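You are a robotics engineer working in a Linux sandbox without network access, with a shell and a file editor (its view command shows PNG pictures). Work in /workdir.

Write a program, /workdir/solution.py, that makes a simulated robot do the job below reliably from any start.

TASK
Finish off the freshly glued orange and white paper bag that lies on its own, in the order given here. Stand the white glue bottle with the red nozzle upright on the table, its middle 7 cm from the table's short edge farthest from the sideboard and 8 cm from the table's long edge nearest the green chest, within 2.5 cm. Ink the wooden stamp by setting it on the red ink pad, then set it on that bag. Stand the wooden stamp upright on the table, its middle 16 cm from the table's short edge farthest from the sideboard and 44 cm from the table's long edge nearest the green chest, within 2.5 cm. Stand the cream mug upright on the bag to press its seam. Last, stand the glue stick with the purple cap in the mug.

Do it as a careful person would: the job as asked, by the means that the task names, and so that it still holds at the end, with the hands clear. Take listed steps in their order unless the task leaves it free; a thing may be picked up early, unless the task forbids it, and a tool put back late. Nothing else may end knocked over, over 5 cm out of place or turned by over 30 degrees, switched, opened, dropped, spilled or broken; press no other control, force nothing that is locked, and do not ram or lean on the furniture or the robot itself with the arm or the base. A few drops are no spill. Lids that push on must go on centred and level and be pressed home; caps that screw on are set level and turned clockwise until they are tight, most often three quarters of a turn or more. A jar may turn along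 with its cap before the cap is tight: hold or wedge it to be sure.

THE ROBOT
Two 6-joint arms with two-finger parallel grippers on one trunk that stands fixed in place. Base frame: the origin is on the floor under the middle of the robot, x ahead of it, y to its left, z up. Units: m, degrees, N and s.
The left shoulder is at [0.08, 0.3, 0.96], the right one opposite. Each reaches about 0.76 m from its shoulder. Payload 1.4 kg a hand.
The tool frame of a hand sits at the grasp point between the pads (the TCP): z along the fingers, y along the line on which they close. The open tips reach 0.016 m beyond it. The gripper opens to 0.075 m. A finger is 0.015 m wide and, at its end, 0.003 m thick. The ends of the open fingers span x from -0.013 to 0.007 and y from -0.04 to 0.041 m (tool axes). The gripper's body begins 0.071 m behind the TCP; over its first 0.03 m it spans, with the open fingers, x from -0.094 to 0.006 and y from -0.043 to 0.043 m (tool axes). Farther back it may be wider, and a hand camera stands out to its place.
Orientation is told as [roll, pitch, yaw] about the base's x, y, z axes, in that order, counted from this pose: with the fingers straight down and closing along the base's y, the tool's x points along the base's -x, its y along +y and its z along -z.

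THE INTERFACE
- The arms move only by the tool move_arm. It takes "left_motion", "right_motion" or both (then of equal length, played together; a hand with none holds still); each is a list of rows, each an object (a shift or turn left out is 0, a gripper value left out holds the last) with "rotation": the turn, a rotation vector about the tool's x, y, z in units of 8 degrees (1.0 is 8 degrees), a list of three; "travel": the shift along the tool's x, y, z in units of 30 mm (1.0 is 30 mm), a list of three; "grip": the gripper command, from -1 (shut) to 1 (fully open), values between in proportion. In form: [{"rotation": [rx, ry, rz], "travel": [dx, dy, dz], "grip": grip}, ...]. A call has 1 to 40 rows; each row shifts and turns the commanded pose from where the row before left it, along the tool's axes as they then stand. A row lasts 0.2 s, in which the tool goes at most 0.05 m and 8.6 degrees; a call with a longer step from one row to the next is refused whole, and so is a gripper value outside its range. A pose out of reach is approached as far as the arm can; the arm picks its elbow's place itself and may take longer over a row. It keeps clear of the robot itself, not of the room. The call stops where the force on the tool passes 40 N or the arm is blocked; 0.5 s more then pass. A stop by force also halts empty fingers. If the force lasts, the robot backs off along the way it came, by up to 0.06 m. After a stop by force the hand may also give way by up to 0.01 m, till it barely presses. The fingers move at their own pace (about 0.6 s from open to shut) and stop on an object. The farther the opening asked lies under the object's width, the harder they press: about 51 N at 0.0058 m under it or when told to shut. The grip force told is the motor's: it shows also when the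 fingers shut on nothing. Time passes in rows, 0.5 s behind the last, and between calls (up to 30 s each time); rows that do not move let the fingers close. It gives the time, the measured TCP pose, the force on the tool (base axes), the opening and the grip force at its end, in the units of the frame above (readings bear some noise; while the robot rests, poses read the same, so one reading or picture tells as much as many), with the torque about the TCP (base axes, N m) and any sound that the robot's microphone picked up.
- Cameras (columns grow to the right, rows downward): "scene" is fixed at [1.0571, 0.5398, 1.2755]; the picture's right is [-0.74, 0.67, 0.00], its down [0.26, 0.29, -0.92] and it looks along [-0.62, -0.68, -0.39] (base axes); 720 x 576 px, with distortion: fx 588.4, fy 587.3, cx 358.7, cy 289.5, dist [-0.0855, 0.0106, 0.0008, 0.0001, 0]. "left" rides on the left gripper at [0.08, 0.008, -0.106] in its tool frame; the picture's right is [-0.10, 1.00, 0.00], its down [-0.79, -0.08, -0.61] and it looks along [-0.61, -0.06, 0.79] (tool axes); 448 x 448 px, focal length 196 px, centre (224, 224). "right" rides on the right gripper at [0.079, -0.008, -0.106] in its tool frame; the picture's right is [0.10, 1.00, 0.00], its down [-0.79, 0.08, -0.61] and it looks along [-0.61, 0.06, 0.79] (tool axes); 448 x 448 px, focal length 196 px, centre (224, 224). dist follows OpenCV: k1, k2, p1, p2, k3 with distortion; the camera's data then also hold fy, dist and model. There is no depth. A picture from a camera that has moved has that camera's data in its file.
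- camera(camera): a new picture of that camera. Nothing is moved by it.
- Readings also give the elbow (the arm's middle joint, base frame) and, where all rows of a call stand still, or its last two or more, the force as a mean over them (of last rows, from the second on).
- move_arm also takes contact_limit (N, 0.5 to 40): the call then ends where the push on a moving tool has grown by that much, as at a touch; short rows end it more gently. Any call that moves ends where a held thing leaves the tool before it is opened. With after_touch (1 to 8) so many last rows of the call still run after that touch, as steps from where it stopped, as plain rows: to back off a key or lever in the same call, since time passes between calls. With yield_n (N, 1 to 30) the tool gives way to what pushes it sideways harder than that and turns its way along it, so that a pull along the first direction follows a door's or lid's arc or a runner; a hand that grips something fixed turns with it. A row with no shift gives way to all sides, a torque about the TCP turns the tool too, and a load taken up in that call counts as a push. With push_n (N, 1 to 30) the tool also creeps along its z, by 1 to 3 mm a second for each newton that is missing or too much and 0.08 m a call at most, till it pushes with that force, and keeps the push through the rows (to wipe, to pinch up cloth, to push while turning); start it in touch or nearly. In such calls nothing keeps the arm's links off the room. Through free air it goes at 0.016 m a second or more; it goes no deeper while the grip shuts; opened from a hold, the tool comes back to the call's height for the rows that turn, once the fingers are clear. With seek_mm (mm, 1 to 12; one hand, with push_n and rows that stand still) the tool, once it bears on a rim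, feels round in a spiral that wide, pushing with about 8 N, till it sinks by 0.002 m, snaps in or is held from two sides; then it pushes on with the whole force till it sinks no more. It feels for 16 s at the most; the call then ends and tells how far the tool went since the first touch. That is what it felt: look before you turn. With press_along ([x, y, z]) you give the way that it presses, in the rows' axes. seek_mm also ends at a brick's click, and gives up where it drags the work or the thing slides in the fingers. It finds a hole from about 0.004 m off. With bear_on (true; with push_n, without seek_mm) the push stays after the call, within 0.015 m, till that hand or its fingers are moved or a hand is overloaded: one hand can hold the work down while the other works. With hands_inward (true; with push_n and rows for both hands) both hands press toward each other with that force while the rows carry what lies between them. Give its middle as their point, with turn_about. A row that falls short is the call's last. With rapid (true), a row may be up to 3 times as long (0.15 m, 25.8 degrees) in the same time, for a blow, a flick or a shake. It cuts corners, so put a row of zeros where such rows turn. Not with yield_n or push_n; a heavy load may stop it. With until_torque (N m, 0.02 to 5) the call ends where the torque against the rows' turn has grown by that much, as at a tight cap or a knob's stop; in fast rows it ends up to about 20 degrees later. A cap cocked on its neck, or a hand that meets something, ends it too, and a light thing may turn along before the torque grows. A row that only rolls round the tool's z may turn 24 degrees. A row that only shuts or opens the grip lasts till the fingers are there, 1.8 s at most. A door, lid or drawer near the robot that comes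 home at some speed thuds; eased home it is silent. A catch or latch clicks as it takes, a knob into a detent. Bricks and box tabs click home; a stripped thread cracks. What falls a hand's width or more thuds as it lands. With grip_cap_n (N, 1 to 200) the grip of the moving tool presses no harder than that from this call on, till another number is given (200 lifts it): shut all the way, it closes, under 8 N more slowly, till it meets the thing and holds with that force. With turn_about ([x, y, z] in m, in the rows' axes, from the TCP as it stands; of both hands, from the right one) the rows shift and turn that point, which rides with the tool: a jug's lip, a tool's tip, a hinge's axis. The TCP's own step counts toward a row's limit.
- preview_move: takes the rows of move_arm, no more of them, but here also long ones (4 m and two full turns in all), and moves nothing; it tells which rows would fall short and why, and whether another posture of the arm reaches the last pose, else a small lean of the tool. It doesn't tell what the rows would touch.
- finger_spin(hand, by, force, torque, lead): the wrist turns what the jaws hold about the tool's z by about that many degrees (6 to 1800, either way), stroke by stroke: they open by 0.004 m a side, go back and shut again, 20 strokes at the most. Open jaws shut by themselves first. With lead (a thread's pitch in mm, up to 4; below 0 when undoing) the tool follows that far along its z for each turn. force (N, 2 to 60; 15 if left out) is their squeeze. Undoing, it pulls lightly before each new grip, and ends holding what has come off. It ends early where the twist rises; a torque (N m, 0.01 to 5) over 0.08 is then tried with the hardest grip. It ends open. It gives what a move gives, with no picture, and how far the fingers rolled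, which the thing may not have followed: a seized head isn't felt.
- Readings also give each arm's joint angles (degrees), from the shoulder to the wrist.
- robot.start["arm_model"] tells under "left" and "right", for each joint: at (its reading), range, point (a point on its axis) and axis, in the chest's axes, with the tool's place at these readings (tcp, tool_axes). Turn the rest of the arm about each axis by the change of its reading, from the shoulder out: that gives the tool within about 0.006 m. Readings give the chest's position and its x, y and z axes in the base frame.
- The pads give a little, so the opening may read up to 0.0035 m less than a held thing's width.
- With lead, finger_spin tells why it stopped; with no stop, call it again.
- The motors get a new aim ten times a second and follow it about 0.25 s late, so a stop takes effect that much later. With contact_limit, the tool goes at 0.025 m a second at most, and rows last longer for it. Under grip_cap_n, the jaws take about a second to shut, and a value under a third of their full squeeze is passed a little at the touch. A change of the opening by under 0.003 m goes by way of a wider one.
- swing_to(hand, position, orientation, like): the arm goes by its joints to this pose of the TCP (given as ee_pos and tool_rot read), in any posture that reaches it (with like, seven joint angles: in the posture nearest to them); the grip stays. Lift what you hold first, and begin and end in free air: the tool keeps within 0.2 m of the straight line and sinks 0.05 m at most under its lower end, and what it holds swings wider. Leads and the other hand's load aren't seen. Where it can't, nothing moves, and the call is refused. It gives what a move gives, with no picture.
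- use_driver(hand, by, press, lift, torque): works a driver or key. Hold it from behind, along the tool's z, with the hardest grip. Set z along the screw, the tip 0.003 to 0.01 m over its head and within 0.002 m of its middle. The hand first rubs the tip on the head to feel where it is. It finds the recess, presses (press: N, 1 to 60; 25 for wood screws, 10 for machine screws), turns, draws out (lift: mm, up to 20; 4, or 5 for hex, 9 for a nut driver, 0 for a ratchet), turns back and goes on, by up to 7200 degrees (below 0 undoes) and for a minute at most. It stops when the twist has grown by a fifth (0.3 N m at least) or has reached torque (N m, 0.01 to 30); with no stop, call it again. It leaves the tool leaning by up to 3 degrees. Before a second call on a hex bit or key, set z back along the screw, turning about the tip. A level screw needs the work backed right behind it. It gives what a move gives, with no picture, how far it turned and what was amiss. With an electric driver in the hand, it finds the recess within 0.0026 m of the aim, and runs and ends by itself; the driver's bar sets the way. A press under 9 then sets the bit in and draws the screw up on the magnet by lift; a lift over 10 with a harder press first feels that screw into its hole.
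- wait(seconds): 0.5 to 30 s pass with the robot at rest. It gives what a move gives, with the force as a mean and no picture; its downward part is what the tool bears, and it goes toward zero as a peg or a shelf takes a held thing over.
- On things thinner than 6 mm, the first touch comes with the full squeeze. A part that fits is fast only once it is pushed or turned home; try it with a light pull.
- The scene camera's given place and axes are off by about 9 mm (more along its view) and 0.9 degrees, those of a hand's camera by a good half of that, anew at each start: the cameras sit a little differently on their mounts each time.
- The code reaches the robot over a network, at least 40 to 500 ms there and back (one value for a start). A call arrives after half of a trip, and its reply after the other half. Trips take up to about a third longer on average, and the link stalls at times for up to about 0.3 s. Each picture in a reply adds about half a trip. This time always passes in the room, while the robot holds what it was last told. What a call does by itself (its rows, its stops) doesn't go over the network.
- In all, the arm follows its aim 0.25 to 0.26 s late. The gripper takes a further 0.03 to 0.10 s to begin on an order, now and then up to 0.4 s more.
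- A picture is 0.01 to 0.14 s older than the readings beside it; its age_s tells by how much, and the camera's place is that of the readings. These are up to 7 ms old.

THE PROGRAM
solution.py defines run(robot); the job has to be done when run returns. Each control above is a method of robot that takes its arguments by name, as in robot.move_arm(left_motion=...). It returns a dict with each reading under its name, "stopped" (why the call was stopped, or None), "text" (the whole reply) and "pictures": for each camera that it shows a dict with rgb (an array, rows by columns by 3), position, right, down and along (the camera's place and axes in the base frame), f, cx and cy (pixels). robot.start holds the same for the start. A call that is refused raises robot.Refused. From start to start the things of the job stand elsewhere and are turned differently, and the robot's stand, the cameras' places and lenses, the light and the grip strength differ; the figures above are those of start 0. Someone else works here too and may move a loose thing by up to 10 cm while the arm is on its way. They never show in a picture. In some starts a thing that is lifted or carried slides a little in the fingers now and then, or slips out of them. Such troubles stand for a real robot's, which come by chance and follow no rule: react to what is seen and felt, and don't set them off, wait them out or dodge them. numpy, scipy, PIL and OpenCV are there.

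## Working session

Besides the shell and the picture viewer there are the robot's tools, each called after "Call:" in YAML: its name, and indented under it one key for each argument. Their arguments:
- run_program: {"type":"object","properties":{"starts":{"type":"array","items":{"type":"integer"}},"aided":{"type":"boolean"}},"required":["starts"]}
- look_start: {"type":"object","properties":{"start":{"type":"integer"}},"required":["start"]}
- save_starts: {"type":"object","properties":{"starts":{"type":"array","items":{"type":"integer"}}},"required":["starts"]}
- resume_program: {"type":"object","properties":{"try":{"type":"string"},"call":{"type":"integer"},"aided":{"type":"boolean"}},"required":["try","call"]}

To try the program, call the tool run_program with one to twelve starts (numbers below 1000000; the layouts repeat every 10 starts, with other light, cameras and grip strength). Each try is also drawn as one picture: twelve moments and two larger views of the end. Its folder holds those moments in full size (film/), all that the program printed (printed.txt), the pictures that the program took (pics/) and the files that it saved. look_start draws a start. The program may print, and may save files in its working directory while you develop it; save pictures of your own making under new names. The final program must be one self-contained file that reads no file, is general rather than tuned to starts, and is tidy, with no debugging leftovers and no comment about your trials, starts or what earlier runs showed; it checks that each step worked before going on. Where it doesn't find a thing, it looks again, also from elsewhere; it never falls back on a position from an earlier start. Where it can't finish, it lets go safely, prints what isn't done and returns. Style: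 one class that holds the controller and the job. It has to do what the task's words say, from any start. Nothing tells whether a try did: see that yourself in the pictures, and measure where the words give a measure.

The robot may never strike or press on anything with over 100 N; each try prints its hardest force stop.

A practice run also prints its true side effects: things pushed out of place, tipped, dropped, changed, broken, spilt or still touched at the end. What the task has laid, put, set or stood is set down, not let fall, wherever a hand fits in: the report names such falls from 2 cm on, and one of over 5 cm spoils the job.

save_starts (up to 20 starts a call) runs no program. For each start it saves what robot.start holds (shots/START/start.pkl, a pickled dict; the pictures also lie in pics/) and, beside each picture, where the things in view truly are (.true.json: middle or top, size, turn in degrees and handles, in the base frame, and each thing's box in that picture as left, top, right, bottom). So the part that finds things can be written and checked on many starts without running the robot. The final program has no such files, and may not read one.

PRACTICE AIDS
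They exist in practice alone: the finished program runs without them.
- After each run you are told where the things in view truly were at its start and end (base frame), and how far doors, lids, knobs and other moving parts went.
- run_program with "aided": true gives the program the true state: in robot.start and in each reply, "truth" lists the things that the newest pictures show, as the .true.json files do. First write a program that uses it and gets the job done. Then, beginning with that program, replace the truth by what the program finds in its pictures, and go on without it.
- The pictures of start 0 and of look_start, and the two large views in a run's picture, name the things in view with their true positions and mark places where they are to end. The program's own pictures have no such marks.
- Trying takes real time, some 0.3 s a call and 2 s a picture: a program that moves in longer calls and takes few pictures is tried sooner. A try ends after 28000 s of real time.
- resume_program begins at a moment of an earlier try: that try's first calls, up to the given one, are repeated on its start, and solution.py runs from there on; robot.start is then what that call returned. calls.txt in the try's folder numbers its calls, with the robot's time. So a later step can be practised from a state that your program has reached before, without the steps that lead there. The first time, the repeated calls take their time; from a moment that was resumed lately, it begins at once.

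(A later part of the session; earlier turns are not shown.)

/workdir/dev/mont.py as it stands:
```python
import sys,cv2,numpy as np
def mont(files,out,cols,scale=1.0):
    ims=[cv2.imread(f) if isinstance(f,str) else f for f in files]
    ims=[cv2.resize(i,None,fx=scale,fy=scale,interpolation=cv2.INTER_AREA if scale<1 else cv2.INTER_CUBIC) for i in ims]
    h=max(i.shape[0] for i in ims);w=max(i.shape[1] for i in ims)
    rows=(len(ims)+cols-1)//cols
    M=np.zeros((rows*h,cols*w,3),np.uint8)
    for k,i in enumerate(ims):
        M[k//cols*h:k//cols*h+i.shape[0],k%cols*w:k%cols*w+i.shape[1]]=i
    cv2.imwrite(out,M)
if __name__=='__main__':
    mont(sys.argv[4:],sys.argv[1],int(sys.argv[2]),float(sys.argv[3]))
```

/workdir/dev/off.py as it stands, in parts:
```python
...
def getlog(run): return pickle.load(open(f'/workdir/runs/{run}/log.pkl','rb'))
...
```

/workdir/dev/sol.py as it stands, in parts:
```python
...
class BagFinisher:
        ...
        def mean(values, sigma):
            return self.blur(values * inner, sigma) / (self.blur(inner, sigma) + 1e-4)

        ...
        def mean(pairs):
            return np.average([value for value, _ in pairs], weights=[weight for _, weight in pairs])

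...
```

```bash
cd /workdir; cat dev/p4.py
```

```text
    # ------------------------------------------------------------------ planning

    def line(self, start, end, step=0.012, turn=0.1):
        """Evenly spaced poses after start, up to end."""
        change = self.difference(end, start)
        count = int(max(np.linalg.norm(change[:3]) / step, np.linalg.norm(change[3:]) / turn)) + 1
        shares = np.arange(1, count + 1)[:, None] / count
        turns = self.pose(turn=shares * change[3:])[:, :3, :3]
        return self.pose(start[:3, 3] + shares * change[:3], axes=turns @ start[:3, :3])

    def swing(self, arm, start, end):
        """The poses after start, up to end, through which the tool goes if all joints turn evenly."""
        first, last = self.solve(arm, np.array([start, end]))[0]
        count = int(np.abs(last - first).max() / 0.05) + 2
        return np.concatenate([self.chain(arm, np.linspace(first, last, count + 1)[1:-1])[2], [end]])

    def obstacles(self, *spared):
        """A search tree of points on all that stands on the table, except the spared things."""
        points = [self.apply(thing.pose, thing.surface) for thing in self.things.values()
                  if thing.pose is not None and not thing.held and thing.name not in spared]
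        return cKDTree(np.concatenate(points + [self.clutter, BEAM]))

    @staticmethod
    def distance(tree, points):
        return np.minimum(tree.query(points, distance_upper_bound=0.09)[0], 0.09)

    def clearance(self, arm, poses, opening, obstacles, thing=None, places=None):
        """How far hand and forearm keep from the table, the beam, the obstacles and the thing at its places."""
        centres, radii = self.arm_spheres(arm, poses, opening)
        beam = np.linalg.norm(centres - np.clip(centres, *BEAM), axis=-1)
        gaps = np.minimum(np.minimum(centres[..., 2] - TABLE_TOP, beam), self.distance(obstacles, centres))
        if thing:
            gaps = np.minimum(gaps, self.distance(thing.tree, self.apply(np.linalg.inv(places), centres)))
        return (gaps - radii).min(-1)

    def risk(self, arm, poses, clearance, least_slack=0.035):
        """The cost of tool poses that come near an obstacle or the arm's limits; infinite if they touch."""
        slack = self.solve(arm, poses)[1]
        cost = 2.5 * np.exp(-np.maximum(clearance, 0) / 0.005) + 2 * np.exp(-np.maximum(slack, 0) / 0.1)
        return np.where((clearance > 0) & (slack > least_slack), cost, np.inf)

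    def access(self, arm, poses, opening, obstacles, thing, places):
        """For tool poses at a thing: the cost of getting the open hand in or out, and the shift that frees it."""
        cost, shifts = np.full(len(poses), np.inf), np.zeros((len(poses), 3))
        places = np.broadcast_to(places, poses.shape)

        def risk(chosen, shift):
            tools = self.shifted(poses[chosen], shift)
            return self.risk(arm, tools, self.clearance(arm, tools, opening, obstacles, thing, places[chosen]))

        chosen = np.flatnonzero(self.solve(arm, poses)[1] > 0.035)
        if not len(chosen):
            return cost, shifts
        inmost = risk(chosen, 0)
        chosen, inmost = chosen[np.isfinite(inmost)], inmost[np.isfinite(inmost)]
        for upward in (0.3, 0, 1, 9):
            if not len(chosen):
                break
            way = upward * UP - poses[chosen, :3, 2]
            way *= STANDOFF / np.linalg.norm(way, axis=1, keepdims=True)
            worst = np.max([inmost] + [risk(chosen, share * way) for share in (0.15, 0.35, 0.6, 1)], 0)
            total = (inmost + worst) / 2
            better = total < cost[chosen] - 0.05
            cost[chosen[better]], shifts[chosen[better]] = total[better], way[better]
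            chosen, inmost = chosen[cost[chosen] > inmost + 0.1], inmost[cost[chosen] > inmost + 0.1]
        return cost, shifts

    def grasps(self, thing, hold):
        """Tool poses in the thing's frame that pinch it at this hold with level jaws, and their costs."""
        up = thing.pose[2, :3]
        first = np.arctan2(up[1], up[0]) if hold.step < np.pi / 2 and up[2] < 0.9 else hold.first
        azimuth, lean, back = (grid.ravel() for grid in np.meshgrid(
            first + np.arange(0, 2 * np.pi - 0.01, hold.step), np.radians(hold.leans), hold.backs))
        jaws = np.c_[-np.sin(azimuth), np.cos(azimuth), 0 * azimuth]
        fingers = np.sin(lean)[:, None] * np.cross(jaws, UP) - np.cos(lean)[:, None] * UP
        points = hold.height * UP + hold.radius * jaws - back[:, None] * fingers
        grasps = np.concatenate([self.pose(points, axes=np.stack([np.cross(side, fingers), side, fingers], -1))
                                 for side in (jaws, -jaws)[:1 + (hold.radius > 0)]])
        costs = np.resize(hold.cost + 40 * back + 0.8 * np.minimum(lean ** 2, 1), len(grasps))
        usable = (np.abs(grasps[:, :3, 1] @ up) < 0.22) & (grasps[:, :3, 2] @ up < -0.3)
        return grasps[usable], costs[usable]

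    def picks(self, thing):
        """The ways to pick the thing up where it is, cheapest first."""
        obstacles, found = self.obstacles(thing.name), []
        for hold in thing.holds:
            grasps, costs = self.grasps(thing, hold)
            for arm in self.arms.values():
                access, shifts = self.access(arm, thing.pose @ grasps, hold.opening, obstacles, thing, thing.pose)
                found += [Record(thing=thing, arm=arm, hold=hold, grasp=grasp, cost=cost, shift=shift, aside=None)
                          for grasp, cost, shift in zip(grasps, costs + access, shifts) if np.isfinite(cost)]
        return sorted(found, key=lambda pick: pick.cost)

    def load_clearance(self, thing, places, obstacles):
        """How far the thing at these places keeps from the obstacles."""
        return self.distance(obstacles, self.apply(places, thing.surface[::len(thing.surface) // 200 + 1])).min(-1)

    def placings(self, thing, arm, hold, grasp, start, goal):
        """The ways to set the thing down with this grasp, cheapest first; it is picked up at start."""
        tools = goal.poses @ grasp
        costs, shifts = self.access(arm, tools, hold.width + goal.release, goal.obstacles, thing, goal.poses)
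        joints = self.solve(arm, tools)[0] - self.solve(arm, start @ grasp)[0]
        costs += goal.costs + 0.08 * np.linalg.norm(joints, axis=1) + 0.5 * (1 + tools[:, 2, 2])
        return [Record(pose=goal.poses[i], shift=shifts[i], cost=costs[i])
                for i in np.argsort(costs) if np.isfinite(costs[i])]

    def route(self, arm, start, end, opening, thing=None, grasp=None):
        """A free path of tool poses from start to end, kept low if it carries a thing; None if there is none."""
        obstacles, best = self.obstacles(*[thing.name] if thing else []), (np.inf, None)
        across = np.cross(UP, end[:3, 3] - start[:3, 3])
        across /= np.linalg.norm(across) + 1e-9
        for rise, aside in itertools.product((0, 0.03, 0.07, 0.12), (0, 0.05, -0.05, 0.11, -0.11)):
            detour = 8 * rise + 3 * abs(aside)
            for by_joints in (False, True):
                if detour + 0.2 * by_joints >= best[0]:
                    continue
                stops = [start, self.shifted(start, rise * UP), self.shifted(end, rise * UP), end]
                across_path = self.swing(arm, *stops[1:3]) if by_joints else self.line(*stops[1:3])
                bulge = np.sin(np.linspace(0, np.pi, len(across_path) + 1)[1:, None]) * aside * across
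                path = np.concatenate([self.line(*stops[:2]), self.shifted(across_path, bulge), self.line(*stops[2:])])
                angles = self.solve(arm, np.concatenate([[start], path]))[0]
                if np.abs(np.diff(angles, axis=0)).max() > 0.35:
                    continue
                gaps = self.clearance(arm, path, opening, obstacles)
                if thing:
                    places = path @ np.linalg.inv(grasp)
                    lowest = self.apply(places, thing.surface[::7])[..., 2].min(-1)
                    gaps = np.min([gaps, self.load_clearance(thing, places, obstacles), lowest - TABLE_TOP], 0)
                ends = np.minimum(*(np.linalg.norm(path[:, :3, 3] - pose[:3, 3], axis=1) for pose in (start, end)))
                risks = self.risk(arm, path, gaps * np.interp(ends, (0.02, 0.06), (0.6, 0.3)), -0.01)
                cost = detour + 0.2 * by_joints + risks[ends > 0.005].max(initial=0)
                if cost < best[0]:
                    best = cost, path
        return best[1]

    def carry_route(self, thing, arm, grasp, start, end, goal):
        """The path from the tool pose start to the pose over the thing's place end."""
        return self.route(arm, start, self.shifted(end @ grasp, goal.hover * UP), thing.holds[0].width, thing, grasp)

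    def plan(self, thing, goal):
        """The cheapest pick that lets the same hand set the thing on the goal, or None."""
        options = []
        for pick in self.picks(thing) if len(goal.poses) else []:
            if len(options) >= 5 and pick.cost + 0.4 > sorted(option[0] for option in options)[0]:
                break
            options += [(pick.cost + placing.cost, pick, placing)
                        for placing in self.placings(thing, pick.arm, pick.hold, pick.grasp, thing.pose, goal)[:2]]
        for cost, pick, placing in sorted(options, key=lambda option: option[0])[:40]:
            lifted = self.shifted(thing.pose @ pick.grasp, LIFT * UP)
            if self.carry_route(thing, pick.arm, pick.grasp, lifted, placing.pose, goal) is not None:
                pick.cost, pick.placing = cost, placing
                return pick
        return None

    def make_goal(self, thing, point, turns=None, costs=0, support=None, rest=0, hover=0.035, release=0.03):
        """Poses that rest the thing with its middle over point, in each of the turns about the vertical.

        hover is the height at which the thing is brought there; release is how far the jaws then open.
        """
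        turns = np.radians(np.arange(0, 360, 15)) if turns is None else turns
        poses = self.pose(turn=turns[:, None] * UP) @ thing.rests[rest]
        if rest:
            poses = self.shifted(poses, -self.apply(poses, thing.middle)[:, 0] * (1, 1, 0))
        poses = self.shifted(poses, point)
        inward = self.apply(np.linalg.inv(self.table) @ poses, thing.parts[0].corners)[..., :2].min((1, 2))
        room = np.minimum(self.load_clearance(thing, poses, self.obstacles(thing.name, support)), inward - 0.012)
        costs = np.where(room > 0.004, costs + 3 * np.exp(-np.abs(room) / 0.008), np.inf)
        return Record(poses=poses[np.isfinite(costs)], costs=costs[np.isfinite(costs)], point=point,
                      hover=hover, release=release, obstacles=self.obstacles(thing.name))

    def free_spots(self, thing):
        """Points of bare cloth with room for the thing, the roomiest and handiest first."""
        spots = GRID[::5, ::5].astype(float)
        on_table = self.apply(np.linalg.inv(self.table), spots)[..., :2]
        room = cv2.distanceTransform(np.uint8(self.cloth), cv2.DIST_L2, 5)[::5, ::5] * CELL
        room = np.min([room, self.distance(self.obstacles(thing.name), spots + 0.02 * UP), on_table.min(-1) - 0.01], 0)
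        for name, place in (("glue bottle", BOTTLE_PLACE), ("stamp", STAMP_PLACE)):
            if name != thing.name:
                room = np.minimum(room, np.linalg.norm(on_table - place, axis=-1) - 0.06)
        reach = np.min([np.linalg.norm(spots[..., :2] - arm.base[:2], axis=-1) for arm in self.arms.values()], 0)
        merit = np.minimum(room, 0.05) - 0.15 * np.abs(reach - 0.4)
        chosen = []
        for spot in spots[room > 0.025][np.argsort(-merit[room > 0.025])]:
            if len(chosen) < 7 and all(np.linalg.norm(spot - other) > 0.05 for other in chosen):
                chosen.append(spot)
        return chosen

    def suppose(self, thing, pose, planner):
        """What the planner gives if the thing is at pose, or is not there at all."""
        actual, thing.pose = thing.pose, pose
        result, thing.pose = planner(), actual
        return result

    def plan_aside(self, thing, onward):
        """A pick that takes the thing to bare cloth, so that the onward planner then finds a way; or None."""
        if not self.picks(thing):
            return None
        lying = int(np.argmax([abs(rest[2, :3] @ thing.pose[2, :3]) for rest in thing.rests]))
        for rest, spot in itertools.product(sorted({0, lying}), self.free_spots(thing)):
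            for turns in np.radians(np.arange(0, 360, 15)).reshape(6 if rest else 1, -1):
                goal = self.make_goal(thing, spot, turns, rest=rest)
                pick = self.plan(thing, goal)
                if pick and self.suppose(thing, pick.placing.pose, onward):
                    pick.aside = goal
                    return pick
        return None

    def plan_next(self, thing, aim):
        """The next pick on the way to the goal: straight there, by way of bare cloth, or of what is in the way."""
        def direct():
            return self.plan(thing, aim())

        def anyhow():
            return direct() or self.plan_aside(thing, direct)

        pick = anyhow()
        others = [other for other in self.things.values() if other is not thing and not (other.flat or other.placed)]
        for other in sorted(others, key=lambda other: np.linalg.norm(other.pose[:3, 3] - thing.pose[:3, 3])):
            if not pick and self.suppose(other, None, anyhow):
                pick = self.plan_aside(other, anyhow)
        if not pick:
            raise RuntimeError(f"I see no way to get the {thing.name} to its place")
        return pick

    def viewpoint(self, arm, target, eye):
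        """A reachable tool pose, high over the table, whose camera sees target from near eye; and its cost."""
        eyes = eye + 0.03 * self.random.normal(size=(1500, 3))
        sight = (target - eyes) / np.linalg.norm(target - eyes, axis=1, keepdims=True)
        right = np.cross(sight, self.random.normal(size=eyes.shape))
        right /= np.linalg.norm(right, axis=1, keepdims=True)
        cameras = self.pose(eyes, axes=np.stack([right, np.cross(sight, right), sight], -1))
        tools = cameras @ self.pose(turn=(-0.33, 0, 0)) @ np.linalg.inv(arm.mount)
        angles, slack = self.solve(arm, tools)
        cost = 12 * np.linalg.norm(eyes - eye, axis=1) + 0.25 * np.abs(angles[:, 5]) + 0.5 * (1 + tools[:, 2, 2])
        cost[(slack < 0.15) | (tools[:, 2, 3] < TABLE_TOP + 0.17)] = np.inf
        return tools[cost.argmin()], cost.min()
```

```bash
cd /workdir; cat dev/p5.py dev/logtail.py dev/off.py
```

```text
    # ------------------------------------------------------------------ moving

    def send(self, arm, rows, **options):
        """Plays the rows; False if the robot stopped them, which puts its aim where the tool is."""
        for first in range(0, len(rows), 40):
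            self.reading.update(self.robot.move_arm(**{arm.hand + "_motion": rows[first:first + 40]}, **options))
            if arm.load:
                arm.load.pose = self.tool(arm) @ np.linalg.inv(arm.grasp)
            if self.reading["stopped"]:
                arm.command = self.read_pose(arm.hand)
                return False
        return True

    def steer(self, arm, commands, pace, **options):
        """Leads the arm's aim through these poses, by up to pace a row."""
        rows, last = [], None
        commands = np.concatenate([self.line(*pair, pace / 3, 0.04) for pair in zip([arm.command, *commands], commands)])
        for command in commands:
            change = self.difference(command, arm.command)
            if np.linalg.norm(change[:3]) > pace or np.linalg.norm(change[3:]) > 0.13:
                rows.append(self.row(arm, last))
            last = command
        return self.send(arm, rows + [self.row(arm, last)], **options)

    def row(self, arm, command):
        step, arm.command = np.linalg.inv(arm.command) @ command, command
        return {"travel": (step[:3, 3] / 0.03).tolist(),
                "rotation": (Rotation.from_matrix(step[:3, :3]).as_rotvec(degrees=True) / 8).tolist()}

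    def follow(self, arm, path, pace=0.03, **options):
        """Moves the true tool along the path; the lead that the aim has over the tool fades on the way."""
        lead = self.difference(arm.command, self.read_pose(arm.hand))
        gone = np.linalg.norm(path[:, :3, 3] - self.tool(arm)[:3, 3], axis=1)
        commands = [self.displaced(self.as_read(arm, pose), lead * np.exp(-way / 0.15)) for pose, way in zip(path, gone)]
        return self.steer(arm, commands, pace, **options)

    def settle(self, arm, pose, tolerance=0.0015):
        """Corrects the aim until the soft joints have brought the tool to pose."""
        for _ in range(5):
            error = self.difference(pose, self.tool(arm))
            if np.linalg.norm(error[:3]) < tolerance and np.linalg.norm(error[3:]) < 12 * tolerance:
                break
            if not self.steer(arm, [self.displaced(arm.command, 0.8 * error)], 0.01):
                return False
        return True

    def set_jaws(self, arm, opening, **options):
        self.send(arm, [{"grip": float(np.clip(2 * opening / FULL_OPENING - 1, -1, 1))}, {}], **options)

    def travel(self, arm, pose):
        """Takes the empty hand to pose by a free path."""
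        path = self.route(arm, self.tool(arm), pose, self.opening(arm))
        return path is not None and self.follow(arm, path, 0.04)

    def park(self, arm):
        side = np.sign(arm.base[1])
        pose = self.pose((0.26, 0.5 * side, 1.02), (0, 0, 0.7 * side)) @ self.pose(turn=(0, np.pi - 0.3, 0))
        if np.linalg.norm(self.tool(arm)[:3, 3] - pose[:3, 3]) > 0.04:
            self.travel(arm, pose)

    def other(self, arm):
        return self.arms[HANDS[1 - HANDS.index(arm.hand)]]

    # ------------------------------------------------------------------ looking

    def look_at(self, target, eye, arms=None):
        """A picture of target from near eye by the empty hand that gets there best; None if none does."""
        options = [(*self.viewpoint(arm, np.array(target), np.array(eye)), arm)
                   for arm in arms or self.arms.values() if arm.load is None]
        pose, cost, arm = min(options, key=lambda option: option[1])
        if np.isfinite(cost):
            if self.other(arm).load is None:
                self.park(self.other(arm))
            if self.travel(arm, pose):
                return self.take_view(arm.hand)
        return None

    def look_around(self, point):
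        """A picture of point from some other side."""
        offset = self.random.normal(size=3) * (0.07, 0.1, 0)
        views = [self.look_at(point, point + offset + (-0.08 - 0.5 * max(point[0] - 0.5, 0), 0, 0.29))]
        return [view for view in views if view]

    def observe(self, arm):
        return [self.take_view(arm.hand), self.take_view("scene")]

    def find(self, thing, views, near=None):
        """Finds the thing in the views, or else by looking again from elsewhere."""
        for attempt in range(8):
            pose, quality = self.search(thing, views, near if attempt < 4 else None)
            if quality > thing.sure * (1 - 0.03 * attempt):
                thing.pose = pose
                return
            if pose is not None and attempt % 2 == (near is not None):
                point = self.apply(pose, thing.middle)[0]
            elif near is not None and attempt < 4:
                point = near
            else:
                spots = GRID[self.on_cloth & (np.linalg.norm(GRID[..., :2], axis=-1) < 0.75)]
                point = spots[self.random.integers(len(spots))].astype(float)
            views = views + self.look_around(np.r_[point[:2], TABLE_TOP + 0.02])
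        raise RuntimeError(f"I cannot find the {thing.name}")

    def survey(self):
        """Looks over all that the arms reach, calibrates on the pictures and finds the things and the table."""
        self.scenes = [self.make_view("scene", self.robot.start["pictures"]["scene"])]
        views = [self.make_view(hand, self.robot.start["pictures"][hand]) for hand in HANDS]
        for arm in self.arms.values():
            side = np.array([1, np.sign(arm.base[1]), 1])
            views += [self.look_at(side * (*target, TABLE_TOP), side * eye, [arm]) for target, eye in SURVEY]
        self.park(arm)
        views = [view for view in views if view]
        scene = self.take_view("scene")
        self.calibrate(views)
        views.append(scene)
        self.map_cloth(views)
        for thing in self.things.values():
            self.find(thing, views)
        self.table = self.find_table(views, self.things["bag"].pose[:3, 3])
        self.map_clutter()

    def track(self, thing, views):
        """Updates a resting thing from new pictures; False if it is neither where it was nor seen nearby."""
        pose, quality = self.fit_resting(thing, thing.pose, views)
        if quality is None:
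            return True
        if quality < thing.sure:
            elsewhere, better = self.search(thing, views, thing.pose[:3, 3])
            if better > max(1.3 * quality, 0.85 * thing.sure):
                pose, quality = elsewhere, better
        if quality > 0.65 * thing.sure:
            thing.pose = pose
        return quality > 0.65 * thing.sure

    def review(self, views, *needed):
        """Updates all resting things, and looks for the needed ones if they are gone. True if nothing moved."""
        still = True
        for thing in self.things.values():
            if not thing.held:
                before = thing.pose
                if not self.track(thing, views) and thing.name in needed:
                    self.find(thing, views, before[:3, 3])
                    still = False
                still &= self.gap(thing, before) < 0.012
        return still

    def gap(self, thing, pose):
        """How far the thing's surface lies from where it would be at pose."""
        return thing.tree.query(self.apply(np.linalg.inv(pose) @ thing.pose, thing.surface[::20]))[0].max()

    def check_load(self, arm, views):
        """Measures how the thing sits between the fingers; False if it is not there."""
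        thing, tool = arm.load, views[0].origin
        best, quality = None, 0
        for swing in (0, 0.3, -0.3, 0.65, -0.65):
            if quality < thing.sure:
                start = tool @ self.pose(turn=(0, swing, 0)) @ np.linalg.inv(arm.grasp)
                pose, agreement = self.fit(thing, start, views, [0.006] * 3 + [0.1] * 3, 0.012)
                if (agreement or 0) > 1.1 * quality:
                    best, quality = pose, agreement
        if quality > 0.6 * thing.sure:
            thing.pose, arm.grasp = best, np.linalg.inv(best) @ tool
        return self.gripping(arm)

    # ------------------------------------------------------------------ picking and placing

    def gripping(self, arm):
        return self.opening(arm) > max(0.0012, arm.hold.width - 0.02)

    def withdraw(self, arm, shift):
        """Moves the tool straight by shift, or as much of it as the arm reaches."""
        path = self.line(self.tool(arm), self.shifted(self.tool(arm), shift))
        reachable = np.cumprod(self.solve(arm, path)[1] > 0.01) > 0
        return reachable.any() and self.follow(arm, path[reachable], 0.02)

    def let_go(self, arm, opening):
        self.set_jaws(arm, opening)
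        arm.load.held, arm.load = False, None

    def recover(self, arm):
        """After the thing has slipped out: gets the hand clear and finds the thing again."""
        thing = arm.load
        arm.load.held, arm.load = False, None
        self.withdraw(arm, 0.07 * UP - 0.04 * self.tool(arm)[:3, 2])
        self.set_jaws(arm, FULL_OPENING)
        near, thing.pose = self.apply(thing.pose, thing.middle)[0], None
        self.find(thing, self.observe(arm) + self.look_around(np.r_[near[:2], TABLE_TOP]), near)

    def pick_up(self, pick):
        """Picks the thing up as planned; False if it has moved or did not come along."""
        thing, arm, hold = pick.thing, pick.arm, pick.hold
        self.park(self.other(arm))
        self.set_jaws(arm, hold.opening)
        if not self.travel(arm, self.shifted(thing.pose @ pick.grasp, pick.shift)):
            self.withdraw(arm, 0.05 * UP)
            return False
        if not self.review(self.observe(arm), thing.name):
            return False
        planned = thing.pose
        for share in (0.4, 0):
            target = self.shifted(thing.pose @ pick.grasp, share * pick.shift)
            arrived = self.follow(arm, self.line(self.tool(arm), target), 0.015) and self.settle(arm, target)
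            if not arrived or not self.track(thing, self.observe(arm)) or self.gap(thing, planned) > 0.01:
                self.withdraw(arm, (1 - share) * pick.shift)
                return False
        self.settle(arm, thing.pose @ pick.grasp, 0.0025)
        self.set_jaws(arm, 0, grip_cap_n=hold.force)
        arm.load, arm.hold, arm.grasp, thing.held = thing, hold, np.linalg.inv(thing.pose) @ self.tool(arm), True
        if not self.gripping(arm):
            self.let_go(arm, hold.opening)
            self.withdraw(arm, pick.shift)
            return False
        self.withdraw(arm, LIFT * UP)
        if not (self.gripping(arm) and self.check_load(arm, self.observe(arm))):
            self.recover(arm)
            return False
        return True

    def carry(self, arm, aim):
        """Brings the load over the goal that aim() gives; the placing, or None if there is none or it is lost."""
        thing = arm.load
        for _ in range(5):
            goal, start = aim(), self.tool(arm)
            paths = ((placing, self.carry_route(thing, arm, arm.grasp, start, placing.pose, goal))
                     for placing in self.placings(thing, arm, arm.hold, arm.grasp, thing.pose, goal)[:6])
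            placing, path = next((pair for pair in paths if pair[1] is not None), (None, None))
            if path is None:
                return None
            arrived = self.follow(arm, path, 0.025) and self.settle(arm, path[-1], 0.004)
            grasp, views = arm.grasp, self.observe(arm)
            if not (self.gripping(arm) and self.check_load(arm, views)):
                return None
            self.review(views)
            slid = self.difference(arm.grasp, grasp)
            moved = aim().point - goal.point
            if arrived and np.linalg.norm(moved) < 0.012 and np.linalg.norm(slid[3:]) < 0.1:
                placing.pose, placing.release = self.shifted(placing.pose, moved), goal.release
                return placing
        return None

    def set_down(self, arm, placing):
        """Lowers the load until it bears on its place, lets go and clears the hand; False if it is lost."""
        thing = arm.load
        for height in (0.012, 0.004):
            target = self.shifted(placing.pose @ arm.grasp, height * UP)
            self.follow(arm, self.line(self.tool(arm), target), 0.012)
            self.settle(arm, target)
            if not self.gripping(arm) or (height > 0.01 and not self.check_load(arm, self.observe(arm))):
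                return False
        for _ in range(3):
            high = thing.pose[2, 3] - placing.pose[2, 3]
            if high > -0.0005:
                self.steer(arm, [self.shifted(arm.command, -min(high + 0.002, 0.006) * UP)], 0.004)
        self.let_go(arm, arm.hold.width + placing.release)
        thing.pose = placing.pose
        self.withdraw(arm, placing.shift)
        return True

    def put(self, thing, aim, tolerance):
        """Stands the thing on the goal that aim() gives, and tries again until that is seen to hold."""
        for _ in range(12):
            pick = self.plan_next(thing, aim)
            arm = pick.arm
            if not self.pick_up(pick):
                continue
            placing = self.carry(arm, (lambda: pick.aside) if pick.aside else aim)
            if placing is None and self.gripping(arm):
                placing = self.carry_aside(arm)
            if placing is None or not self.set_down(arm, placing):
                self.recover(arm)
                continue
            self.review(self.observe(arm), pick.thing.name)
            if self.stands_at(thing, aim().point, tolerance):
                return
        raise RuntimeError(f"I cannot get the {thing.name} to its place")

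    def carry_aside(self, arm):
        """Brings a load that cannot reach its goal over some free cloth."""
        thing = arm.load
        for rest, spot in itertools.product(range(len(thing.rests)), self.free_spots(thing)):
            placing = self.carry(arm, lambda: self.make_goal(thing, spot, rest=rest))
            if placing or not self.gripping(arm):
                return placing
        raise RuntimeError(f"I find no place to put the {thing.name} down")

    @staticmethod
    def stands_at(thing, point, tolerance):
        return thing.pose[2, 2] > 0.85 and np.linalg.norm(thing.pose[:2, 3] - point[:2]) < tolerance

    # ------------------------------------------------------------------ the job

    def on_the_table(self, thing, place):
        return self.make_goal(thing, self.apply(self.table, np.array([*place, 0]))[0])

    def on_the_pad(self, stamp):
        pad = self.things["ink pad"].pose
        askew = np.radians(np.arange(-50, 51, 10))
        turns = np.arctan2(pad[1, 0], pad[0, 0]) + np.r_[askew, askew + np.pi]
        return self.make_goal(stamp, pad[:3, 3], turns, 2.5 * np.r_[askew, askew] ** 2, "ink pad")

    def on_the_bag(self, thing):
        return self.make_goal(thing, self.things["bag"].pose[:3, 3], support="bag")

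    def in_the_mug(self, stick):
        floor = self.things["mug"].pose[:3, 3] + MUG_FLOOR * UP
        return self.make_goal(stick, floor, support="mug", hover=0.11, release=0.02)

    def run(self):
        stick, bottle, stamp, mug = (self.things[name] for name in ("glue stick", "glue bottle", "stamp", "mug"))
        steps = [
            ("stand the glue bottle at its place", bottle, lambda: self.on_the_table(bottle, BOTTLE_PLACE), 0.013),
            ("ink the stamp", stamp, lambda: self.on_the_pad(stamp), 0.015),
            ("stamp the bag", stamp, lambda: self.on_the_bag(stamp), 0.02),
            ("stand the stamp at its place", stamp, lambda: self.on_the_table(stamp, STAMP_PLACE), 0.013),
            ("stand the mug on the bag", mug, lambda: self.on_the_bag(mug), 0.015),
            ("stand the glue stick in the mug", stick, lambda: self.in_the_mug(stick), 0.03)]
        try:
            self.survey()
            while steps:
                self.put(*steps[0][1:])
                thing = steps.pop(0)[1]
                thing.placed = all(step[1] is not thing for step in steps)
            for arm in self.arms.values():
                self.park(arm)
        except RuntimeError as trouble:
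            print(f"{trouble}. Not done: {'; '.join(step[0] for step in steps)}.")


def run(robot):
    BagFinisher(robot).run()


# ---- development logging (not part of the final program)
import pickle as _pickle, traceback as _traceback, time as _time
_run = run
class _Logged:
    def __init__(s, robot):
        s._r = robot; s.Refused = robot.Refused; s.log = []; s.notes = []
        s.start = {k: v for k, v in robot.start.items() if k != 'truth'}
        s._keep('start', {}, robot.start)
    def _keep(s, name, kw, r):
        d = {k: v for k, v in r.items() if k not in ('pictures', 'text')}
        d['pictures'] = {c: dict(p) for c, p in (r.get('pictures') or {}).items()}
        d['call'] = name; d['args'] = kw; d['text'] = r.get('text', '')[:300] if r.get('stopped') or name == 'preview_move' else ''
        s.log.append(d)
    def __getattr__(s, name):
        def f(**kw):
            r = getattr(s._r, name)(**kw); s._keep(name, kw, r)
            return {k: v for k, v in r.items() if k != 'truth'}
        return f
def run(robot):
    R = _Logged(robot); t0 = _time.time()
    try:
        _run(R)
    except Exception:
        print(_traceback.format_exc()[-900:])
    _pickle.dump(R.log, open('log.pkl', 'wb'))
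    print('calls', len(R.log), 'real', round(_time.time() - t0))
def _wrap(name):
    f = getattr(BagFinisher, name)
    def g(self, *a, **k):
        t0 = _time.time(); n0 = len(self.robot.log); r = f(self, *a, **k)
        info = {'n0': n0, 'n': len(self.robot.log), 'name': name, 'time': _time.time() - t0,
                'poses': {n: None if t.pose is None else t.pose.copy() for n, t in self.things.items()},
                'tools': {h: self.tool(x) for h, x in self.arms.items()}, 'table': self.table,
                'grasps': {h: x.grasp if x.load else None for h, x in self.arms.items()},
                'thing': next((x.name for x in a if hasattr(x, 'surface')), None)}
        if name == 'plan_next': info['r'] = dict(thing=r.thing.name, hand=r.arm.hand, cost=r.cost, grasp=r.grasp, shift=r.shift, place=r.placing.pose, aside=r.aside is not None)
        elif name == 'take_view': info['r'] = dict(cam=a[0], pose=r.pose.copy(), origin=r.origin.copy(), matched=any(v is r for v in self.matched), free=np.packbits(r.free > 0))
        elif name == 'carry': info['r'] = r and r.pose
        elif name == 'settle': info['r'] = self.difference(a[1], self.tool(a[0]))
        else: info['r'] = r
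        if name != 'fit' or a[0].name != 'fingers': self.robot.log[0].setdefault('notes', []).append(info)
        return r
    setattr(BagFinisher, name, g)
for _n in ('survey plan_next take_view fit search track review check_load pick_up carry set_down recover settle put find travel stands_at_').split():
    if hasattr(BagFinisher, _n): _wrap(_n)
import sys,time; sys.path.insert(0,'/workdir/dev')
from lib import load,truth,table,pickle,np,cv2,json
from mont import mont
from sol import *
np.set_printoptions(precision=1,suppress=True,linewidth=200)
def draw(B,view,items,k=1.5):
    im=cv2.resize(view.rgb[...,::-1],None,fx=k,fy=k,interpolation=cv2.INTER_CUBIC)
    for thing,pose in items:
        if pose is None: continue
        for _,px,_,_ in B.outline(view,thing,pose,np.ones_like(view.free)):
            for p in px: cv2.circle(im,np.int32((p*k-.5)*4).tolist(),3,(0,255,0),-1,shift=2)
    return im
def from_log(run,idx):
    log=pickle.load(open(f'/workdir/runs/{run}/log.pkl','rb'))
    B=BagFinisher(Record(start=log[0])); B.scenes=[B.make_view('scene',log[0]['pictures']['scene'])]
    V=[B.make_view(h,log[0]['pictures'][h]) for h in HANDS]
    for i in idx:
        B.reading=log[i]; V.append(B.make_view(log[i]['tag'],log[i]['pictures'][log[i]['tag']]))
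    return B,V,log
NAMES={'glue bottle':'glue bottle','stamp':'rubber stamp','mug':'mug','glue stick':'glue stick','ink pad':'ink pad','bag':'folded bag blank'}
def true_pose(T,name):
    t=T[NAMES[name]]; P=BagFinisher.pose; yaw=np.radians(t.get('yaw',0))
    if name=='bag':
        c=np.array(t['corners']); d=c[0]-c[3]; return P(np.r_[c.mean(0)[:2],.752],UP*np.arctan2(d[1],d[0]))
    if name=='ink pad': return P(t['top'],UP*yaw)
    if name=='glue bottle': return P(t['centre'],UP*yaw)@P(turn=(np.radians(t['tilt']),0,0))@P((0,0,-.0495))
    return P(np.r_[t['centre'][:2],t['foot_top_z'][0]],UP*yaw)@P((-.019*(name=='mug'),0,0))
def getlog(run): return pickle.load(open(f'/workdir/runs/{run}/log.pkl','rb'))
def survey_views(run,n=10):
    log=getlog(run); st=log[0]
    B=BagFinisher(Record(start=st)); B.scenes=[B.make_view('scene',st['pictures']['scene'])]
    V=[B.make_view(h,st['pictures'][h]) for h in HANDS]
    for e in log[1:]:
        if e['call']!='camera': B.reading.update({k:v for k,v in e.items() if k!='pictures'}); continue
        c=e['args']['camera']; v=B.make_view(c,e['pictures'][c])
        if c=='scene': B.scenes.append(v); break
        V.append(v)
    return B,V,log
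def layout_truth(s):
    T={}
    for k in (s%10,s%10+10):
        for c in ('left','right','scene'):
            for t in json.load(open(f'/workdir/shots/{k}/pics/000_{c}.true.json'))['things']: T[t['name']]=t
    return T
RUNS=[0,1,2,3,4,5,8,9,11,16]
```

```bash
cd /workdir; export OMP_NUM_THREADS=1 OPENBLAS_NUM_THREADS=1; timeout 120 python dev/rep.py 006_start7 2; cat runs/006_start7/printed.txt | tail; ls runs/006_start7; ls runs/006_start7/pics | wc -l; du -sh runs; df -h /workdir
```

```text
20 PLAN glue bottle right c2.1 lean44>45 aside=False t0
21 grip r w75.1 f0.1 F[-2.2, 1.2, -0.8]
25 settle x0 [0 0 0] [ 0.1  0.1 -0. ]
29 settle x1 [-1 0 1] [-0.4  0.1  0.1]
31 settle x0 [2 0 1] [-0.1 -0.3  0. ]
32 grip r w52.5 f24.0 F[0.7, 0.9, 0.7]
35 load True q[0.69] G[ 0 5 56] lean45 roll-0 w52.2 | err[2 2 0] tilt est89 true88 foot0.777
37 settle x1 [-3 0 0] [ 0.6  0.5 -0.3]
39 load True q[0.71] G[ 0 4 55] lean45 roll0 w52.2 | err[-1 1 1] tilt est0 true0 foot0.785
41 settle x1 [ 1 0 -1] [-0.5 -0.2  0.3]
43 load True q[0.74] G[ 0 4 54] lean45 roll-0 w52.2 | err[0 1 1] tilt est0 true0 foot0.762
44 settle x0 [0 1 1] [ 0.1  0.2 -0.2]
48 grip r w75.1 f0.0 F[-1.2, 0.6, 2.7]
51 PUT glue bottle | err[0 2 1] tilt est0 true0 foot0.75
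51 PLAN stamp left c2.6 lean56>56 aside=False t0
53 grip l w68.1 f0.1 F[-0.4, -0.7, -1.0]
62 settle x5 [0 0 2] [-0.2 -0.2  0.1]
67 settle x2 [0 0 0] [-0.3 -0.1  0. ]
69 settle x0 [ 0 0 -1] [-0.3 -0.1 -0.6]
70 grip l w30.0 f40.3 F[6.6, -4.1, 0.3]
73 load True q[0.85] G[ 2 0 63] lean57 roll-0 w30.0 | err[-5 9 0] tilt est5 true3 foot0.752
75 settle x1 [-1 -1 -2] [-0.1  0.1 -0.2]
77 load True q[0.88] G[ 1 0 63] lean57 roll-0 w30.0 | err[-2 5 0] tilt est0 true1 foot0.8
79 settle x1 [ 0 1 -1] [-0.1  0.1  0.1]
81 load True q[0.87] G[ 2 0 62] lean57 roll0 w30.0 | err[-2 6 0] tilt est0 true1 foot0.776
82 settle x0 [0 1 0] [0.2 0.  0.4]
86 grip l w62.2 f0.2 F[-3.7, 2.1, 1.7]
89 PUT stamp | err[-3 6 1] tilt est0 true0 foot0.764
89 PLAN stamp right c1.0 lean40>40 aside=False t1
91 grip r w68.1 f0.1 F[1.3, -1.6, 1.4]
97 settle x2 [0 0 0] [-0.1 -0.2 -0.1]
103 settle x3 [-1 -1 0] [-0.1  0.2  0.2]
105 settle x0 [-2 0 0] [-0.1  0.3  1.1]
106 grip r w30.0 f38.9 F[-2.9, -1.4, 0.6]
109 load True q[0.66] G[-1 3 61] lean41 roll0 w30.0 | err[-3 5 0] tilt est3 true3 foot0.776
111 settle x1 [0 0 1] [0.3 0.  0.4]
113 load True q[0.6] G[-1 2 61] lean39 roll0 w30.0 | err[-3 1 0] tilt est1 true0 foot0.786
115 settle x1 [ 0 -1 2] [-0.  -0.  -0.1]
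117 load True q[0.64] G[-1 2 61] lean39 roll-0 w30.0 | err[-2 2 0] tilt est0 true1 foot0.784
121 settle x3 [-1 0 0] [ 0.1 -0.1  0.1]
123 load True q[0.65] G[ 0 3 62] lean39 roll0 w30.0 | err[-4 1 0] tilt est0 true1 foot0.763
126 settle x2 [1 0 1] [ 0.  -0.1 -0.2]
128 grip r w62.2 f0.1 F[-0.5, -1.6, 1.5]
131 PUT stamp | err[-2 2 -1] tilt est0 true0 foot0.751
131 PLAN stamp right c1.2 lean48>48 aside=False t2
132 grip r w68.1 f0.1 F[2.6, 1.8, -0.8]
137 settle x1 [-1 0 0] [-0.2  0.1 -0.1]
141 settle x1 [-1 -1 0] [ 0.1 -0.1  0.1]
143 settle x0 [-1 -1 0] [ 0.1 -0.   1.2]
144 grip r w29.6 f37.3 F[0.4, -0.8, 0.2]
147 load True q[0.61] G[-3 6 60] lean46 roll-0 w29.6 | err[-3 1 0] tilt est1 true1 foot0.777
149 settle x1 [-1 0 -1] [ 0.   0.1 -0.1]
151 load True q[0.71] G[-1 4 60] lean50 roll0 w29.6 | err[0 7 0] tilt est4 true2 foot0.787
153 settle x1 [ 0 -1 2] [-0.1 -0.1  0. ]
155 load True q[0.7] G[-1 3 60] lean51 roll1 w29.6 | err[0 8 0] tilt est1 true2 foot0.781
158 settle x2 [0 1 0] [ 0.1  0.2 -0.1]
160 load True q[0.66] G[-1 5 60] lean49 roll0 w29.6 | err[-2 7 0] tilt est2 true3 foot0.761
165 settle x4 [-1 0 0] [-0.   0.2 -0.1]
169 grip r w62.5 f0.0 F[-1.9, -0.9, 1.5]
172 PUT stamp | err[-1 7 0] tilt est0 true0 foot0.75
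172 PLAN mug right c2.2 lean48>48 aside=False t1
173 grip r w36.3 f0.0 F[1.2, 0.9, -1.5]
175 unmatched
182 settle x5 [1 0 3] [-0.1 -0.4 -0. ]
183 unmatched
189 settle x4 [0 1 0] [-0.   0.1 -0.1]
190 unmatched
191 settle x0 [-1 0 0] [-0.   0.1 -0.9]
192 grip r w9.2 f51.0 F[-4.8, 0.2, 2.0]
194 unmatched
195 load True q[0.82] G[-8 37 81] lean48 roll2 w8.1 | err[1 7 3] tilt est4 true0 foot0.75
199 settle x3 [0 0 2] [ 0.1  0.  -0.2]
201 load True q[0.81] G[-11 37 78] lean48 roll4 w8.1 | err[-4 1 4] tilt est2 true5 foot0.777
202 settle x0 [ 0 1 -1] [0.4 0.1 0.3]
204 load True q[0.8] G[-10 37 78] lean48 roll4 w8.1 | err[-4 0 4] tilt est1 true5 foot0.754
210 settle x5 [-1 -1 -1] [-0.6  0.2  0.1]
214 grip r w35.9 f0.5 F[-1.0, -1.3, 4.1]
217 review FALSE
217 PUT mug | err[-3 2 2] tilt est0 true0 foot0.75
217 PLAN glue stick right c2.3 lean16>16 aside=False t10
218 grip r w59.9 f0.0 F[0.6, 1.3, -1.1]
223 settle x1 [1 0 1] [-0.2  0.2  0.1]
231 settle x5 [ 0 -1 1] [-0.1 -0.3 -0.2]
235 settle x2 [ 0 -1 2] [-0.2 -0.1  0.2]
236 grip r w24.1 f24.6 F[2.7, -0.4, -0.5]
237 STOP right stopped in row 2 (right hand): the held thing left the tool; the commanded pose is now the measured one F[-0.4, -0.1, 0.2]
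239 grip r w75.1 f0.1 F[2.1, -0.6, 0.0]
243 search glue stick 0.82 was [0.82]
243 find glue stick [0.82, 0.29, 0.18, 0.2, 0.19]
243 recover None []
243 pick_up FALSE
243 PLAN glue stick right c2.3 lean16>16 aside=False t11
244 grip r w59.9 f0.0 F[3.3, 1.0, 1.2]
249 settle x1 [0 0 0] [-0.   0.2  0.1]
256 settle x4 [-1 0 1] [-0.1 -0.1 -0.1]
259 settle x1 [-1 1 1] [0.2 0.  1.1]
260 grip r w23.7 f24.6 F[0.0, -0.2, 0.4]
263 load True q[0.77] G[ 0 -4 94] lean12 roll-1 w23.7 | err[-2 3 -2] tilt est3 true1 foot0.776
265 settle x1 [1 2 2] [ 0.3 -0.2 -0.1]
267 load True q[0.79] G[ 1 4 92] lean18 roll-0 w23.7 | err[-1 3 1] tilt est7 true5 foot0.87
269 settle x1 [-2 0 1] [-0.1  0.   0.1]
271 load True q[0.76] G[ 1 7 96] lean18 roll0 w23.7 | err[0 3 0] tilt est1 true2 foot0.867
273 settle x1 [ 0 -1 -1] [-0.3  0.1  0.1]
275 load True q[0.78] G[ 0 -2 100] lean14 roll-1 w23.7 | err[-5 2 -3] tilt est4 true3 foot0.773
277 settle x1 [1 0 1] [0.4 0.2 0.1]
280 grip r w43.7 f0.0 F[-0.1, 0.8, 1.2]
283 PUT glue stick | err[-4 1 5] tilt est0 true0 foot0.757
calls 285 real 1470
calls.txt
film
film.png
log.pkl
pics
printed.txt
solution.py
222
425M	runs
Filesystem      Size  Used Avail Use% Mounted on
/dev/vda        252G  2.4G   79G   3% /
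```

```bash
cd /workdir; export OMP_NUM_THREADS=1 OPENBLAS_NUM_THREADS=1; cat > /tmp/tm.py <<'E'
import sys; sys.path.insert(0,'/workdir/dev')
from off import *
from collections import defaultdict
log=getlog(sys.argv[1]); N=log[0]['notes']; d=defaultdict(list)
for n in N: d[n['name']+(' '+n['r']['cam'] if n['name']=='take_view' else '')].append(n['time'])
for k,v in d.items(): print(k,len(v),round(sum(v)),round(np.mean(v),2),round(max(v),1))
rows=sum(len(e['args'].get('left_motion') or e['args'].get('right_motion')) for e in log if e['call']=='move_arm'); print('rows',rows,'calls',sum(e['call']=='move_arm' for e in log))
for n in N:
    if n['name']=='travel': print(round(n['time'],1),round(log[n['n']-1]['t']-log[n['n0']-1]['t'],1),end=' | ')
E
python /tmp/tm.py 006_start7; sed -n 20,60p runs/006_start7/calls.txt | cut -c1-110
```

```text
travel 22 174 7.91 12.9
take_view left 11 34 3.05 3.7
take_view right 47 126 2.69 3.7
take_view scene 50 223 4.46 7.3
fit 190 10 0.05 0.2
search 8 8 1.04 2.5
find 7 8 1.17 2.5
survey 1 145 145.2 145.2
plan_next 7 26 3.71 10.8
track 137 6 0.05 0.1
review 22 5 0.25 0.5
settle 42 232 5.53 26.6
check_load 21 2 0.08 0.1
pick_up 7 626 89.47 122.5
carry 6 274 45.59 55.8
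set_down 6 349 58.14 82.2
put 6 1317 219.5 350.2
recover 1 26 25.73 25.7
rows 642 calls 176
6.3 2.5 | 4.6 1.7 | 20 41.9 s camera
21 71.9 s move_arm
22 74.8 s move_arm
23 75.3 s camera
24 76.6 s camera
25 79.1 s move_arm
26 79.7 s camera
27 80.9 s camera
28 83.0 s move_arm
29 84.2 s move_arm
30 84.7 s camera
31 85.9 s camera
32 88.7 s move_arm
33 90.2 s move_arm
34 90.8 s camera
35 91.9 s camera
36 97.9 s move_arm
37 99.2 s move_arm
38 99.8 s camera
39 101.0 s camera
40 103.2 s move_arm
41 104.5 s move_arm
42 105.0 s camera
43 106.1 s camera
44 107.7 s move_arm
45 109.1 s move_arm
46 110.3 s move_arm
47 111.6 s move_arm
48 113.2 s move_arm
49 115.5 s move_arm
50 115.9 s camera
51 117.3 s camera
52 121.6 s move_arm
53 123.2 s move_arm
54 127.8 s move_arm
55 128.3 s camera
56 129.4 s camera
57 131.7 s move_arm
58 133.0 s move_arm
59 134.2 s move_arm
60 135.5 s move_armTraceback (most recent call last):
  File "/tmp/tm.py", line 9, in <module>
    if n['name']=='travel': print(round(n['time'],1),round(log[n['n']-1]['t']-log[n['n0']-1]['t'],1),end=' | ')
                                                                              ~~~~~~~~~~~~~~^^^^^
KeyError: 't'
```

```bash
cd /workdir; export OMP_NUM_THREADS=1 OPENBLAS_NUM_THREADS=1; timeout 100 python dev/rep.py pics 006_start7 224 283 h
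```

```text
(no output)
```

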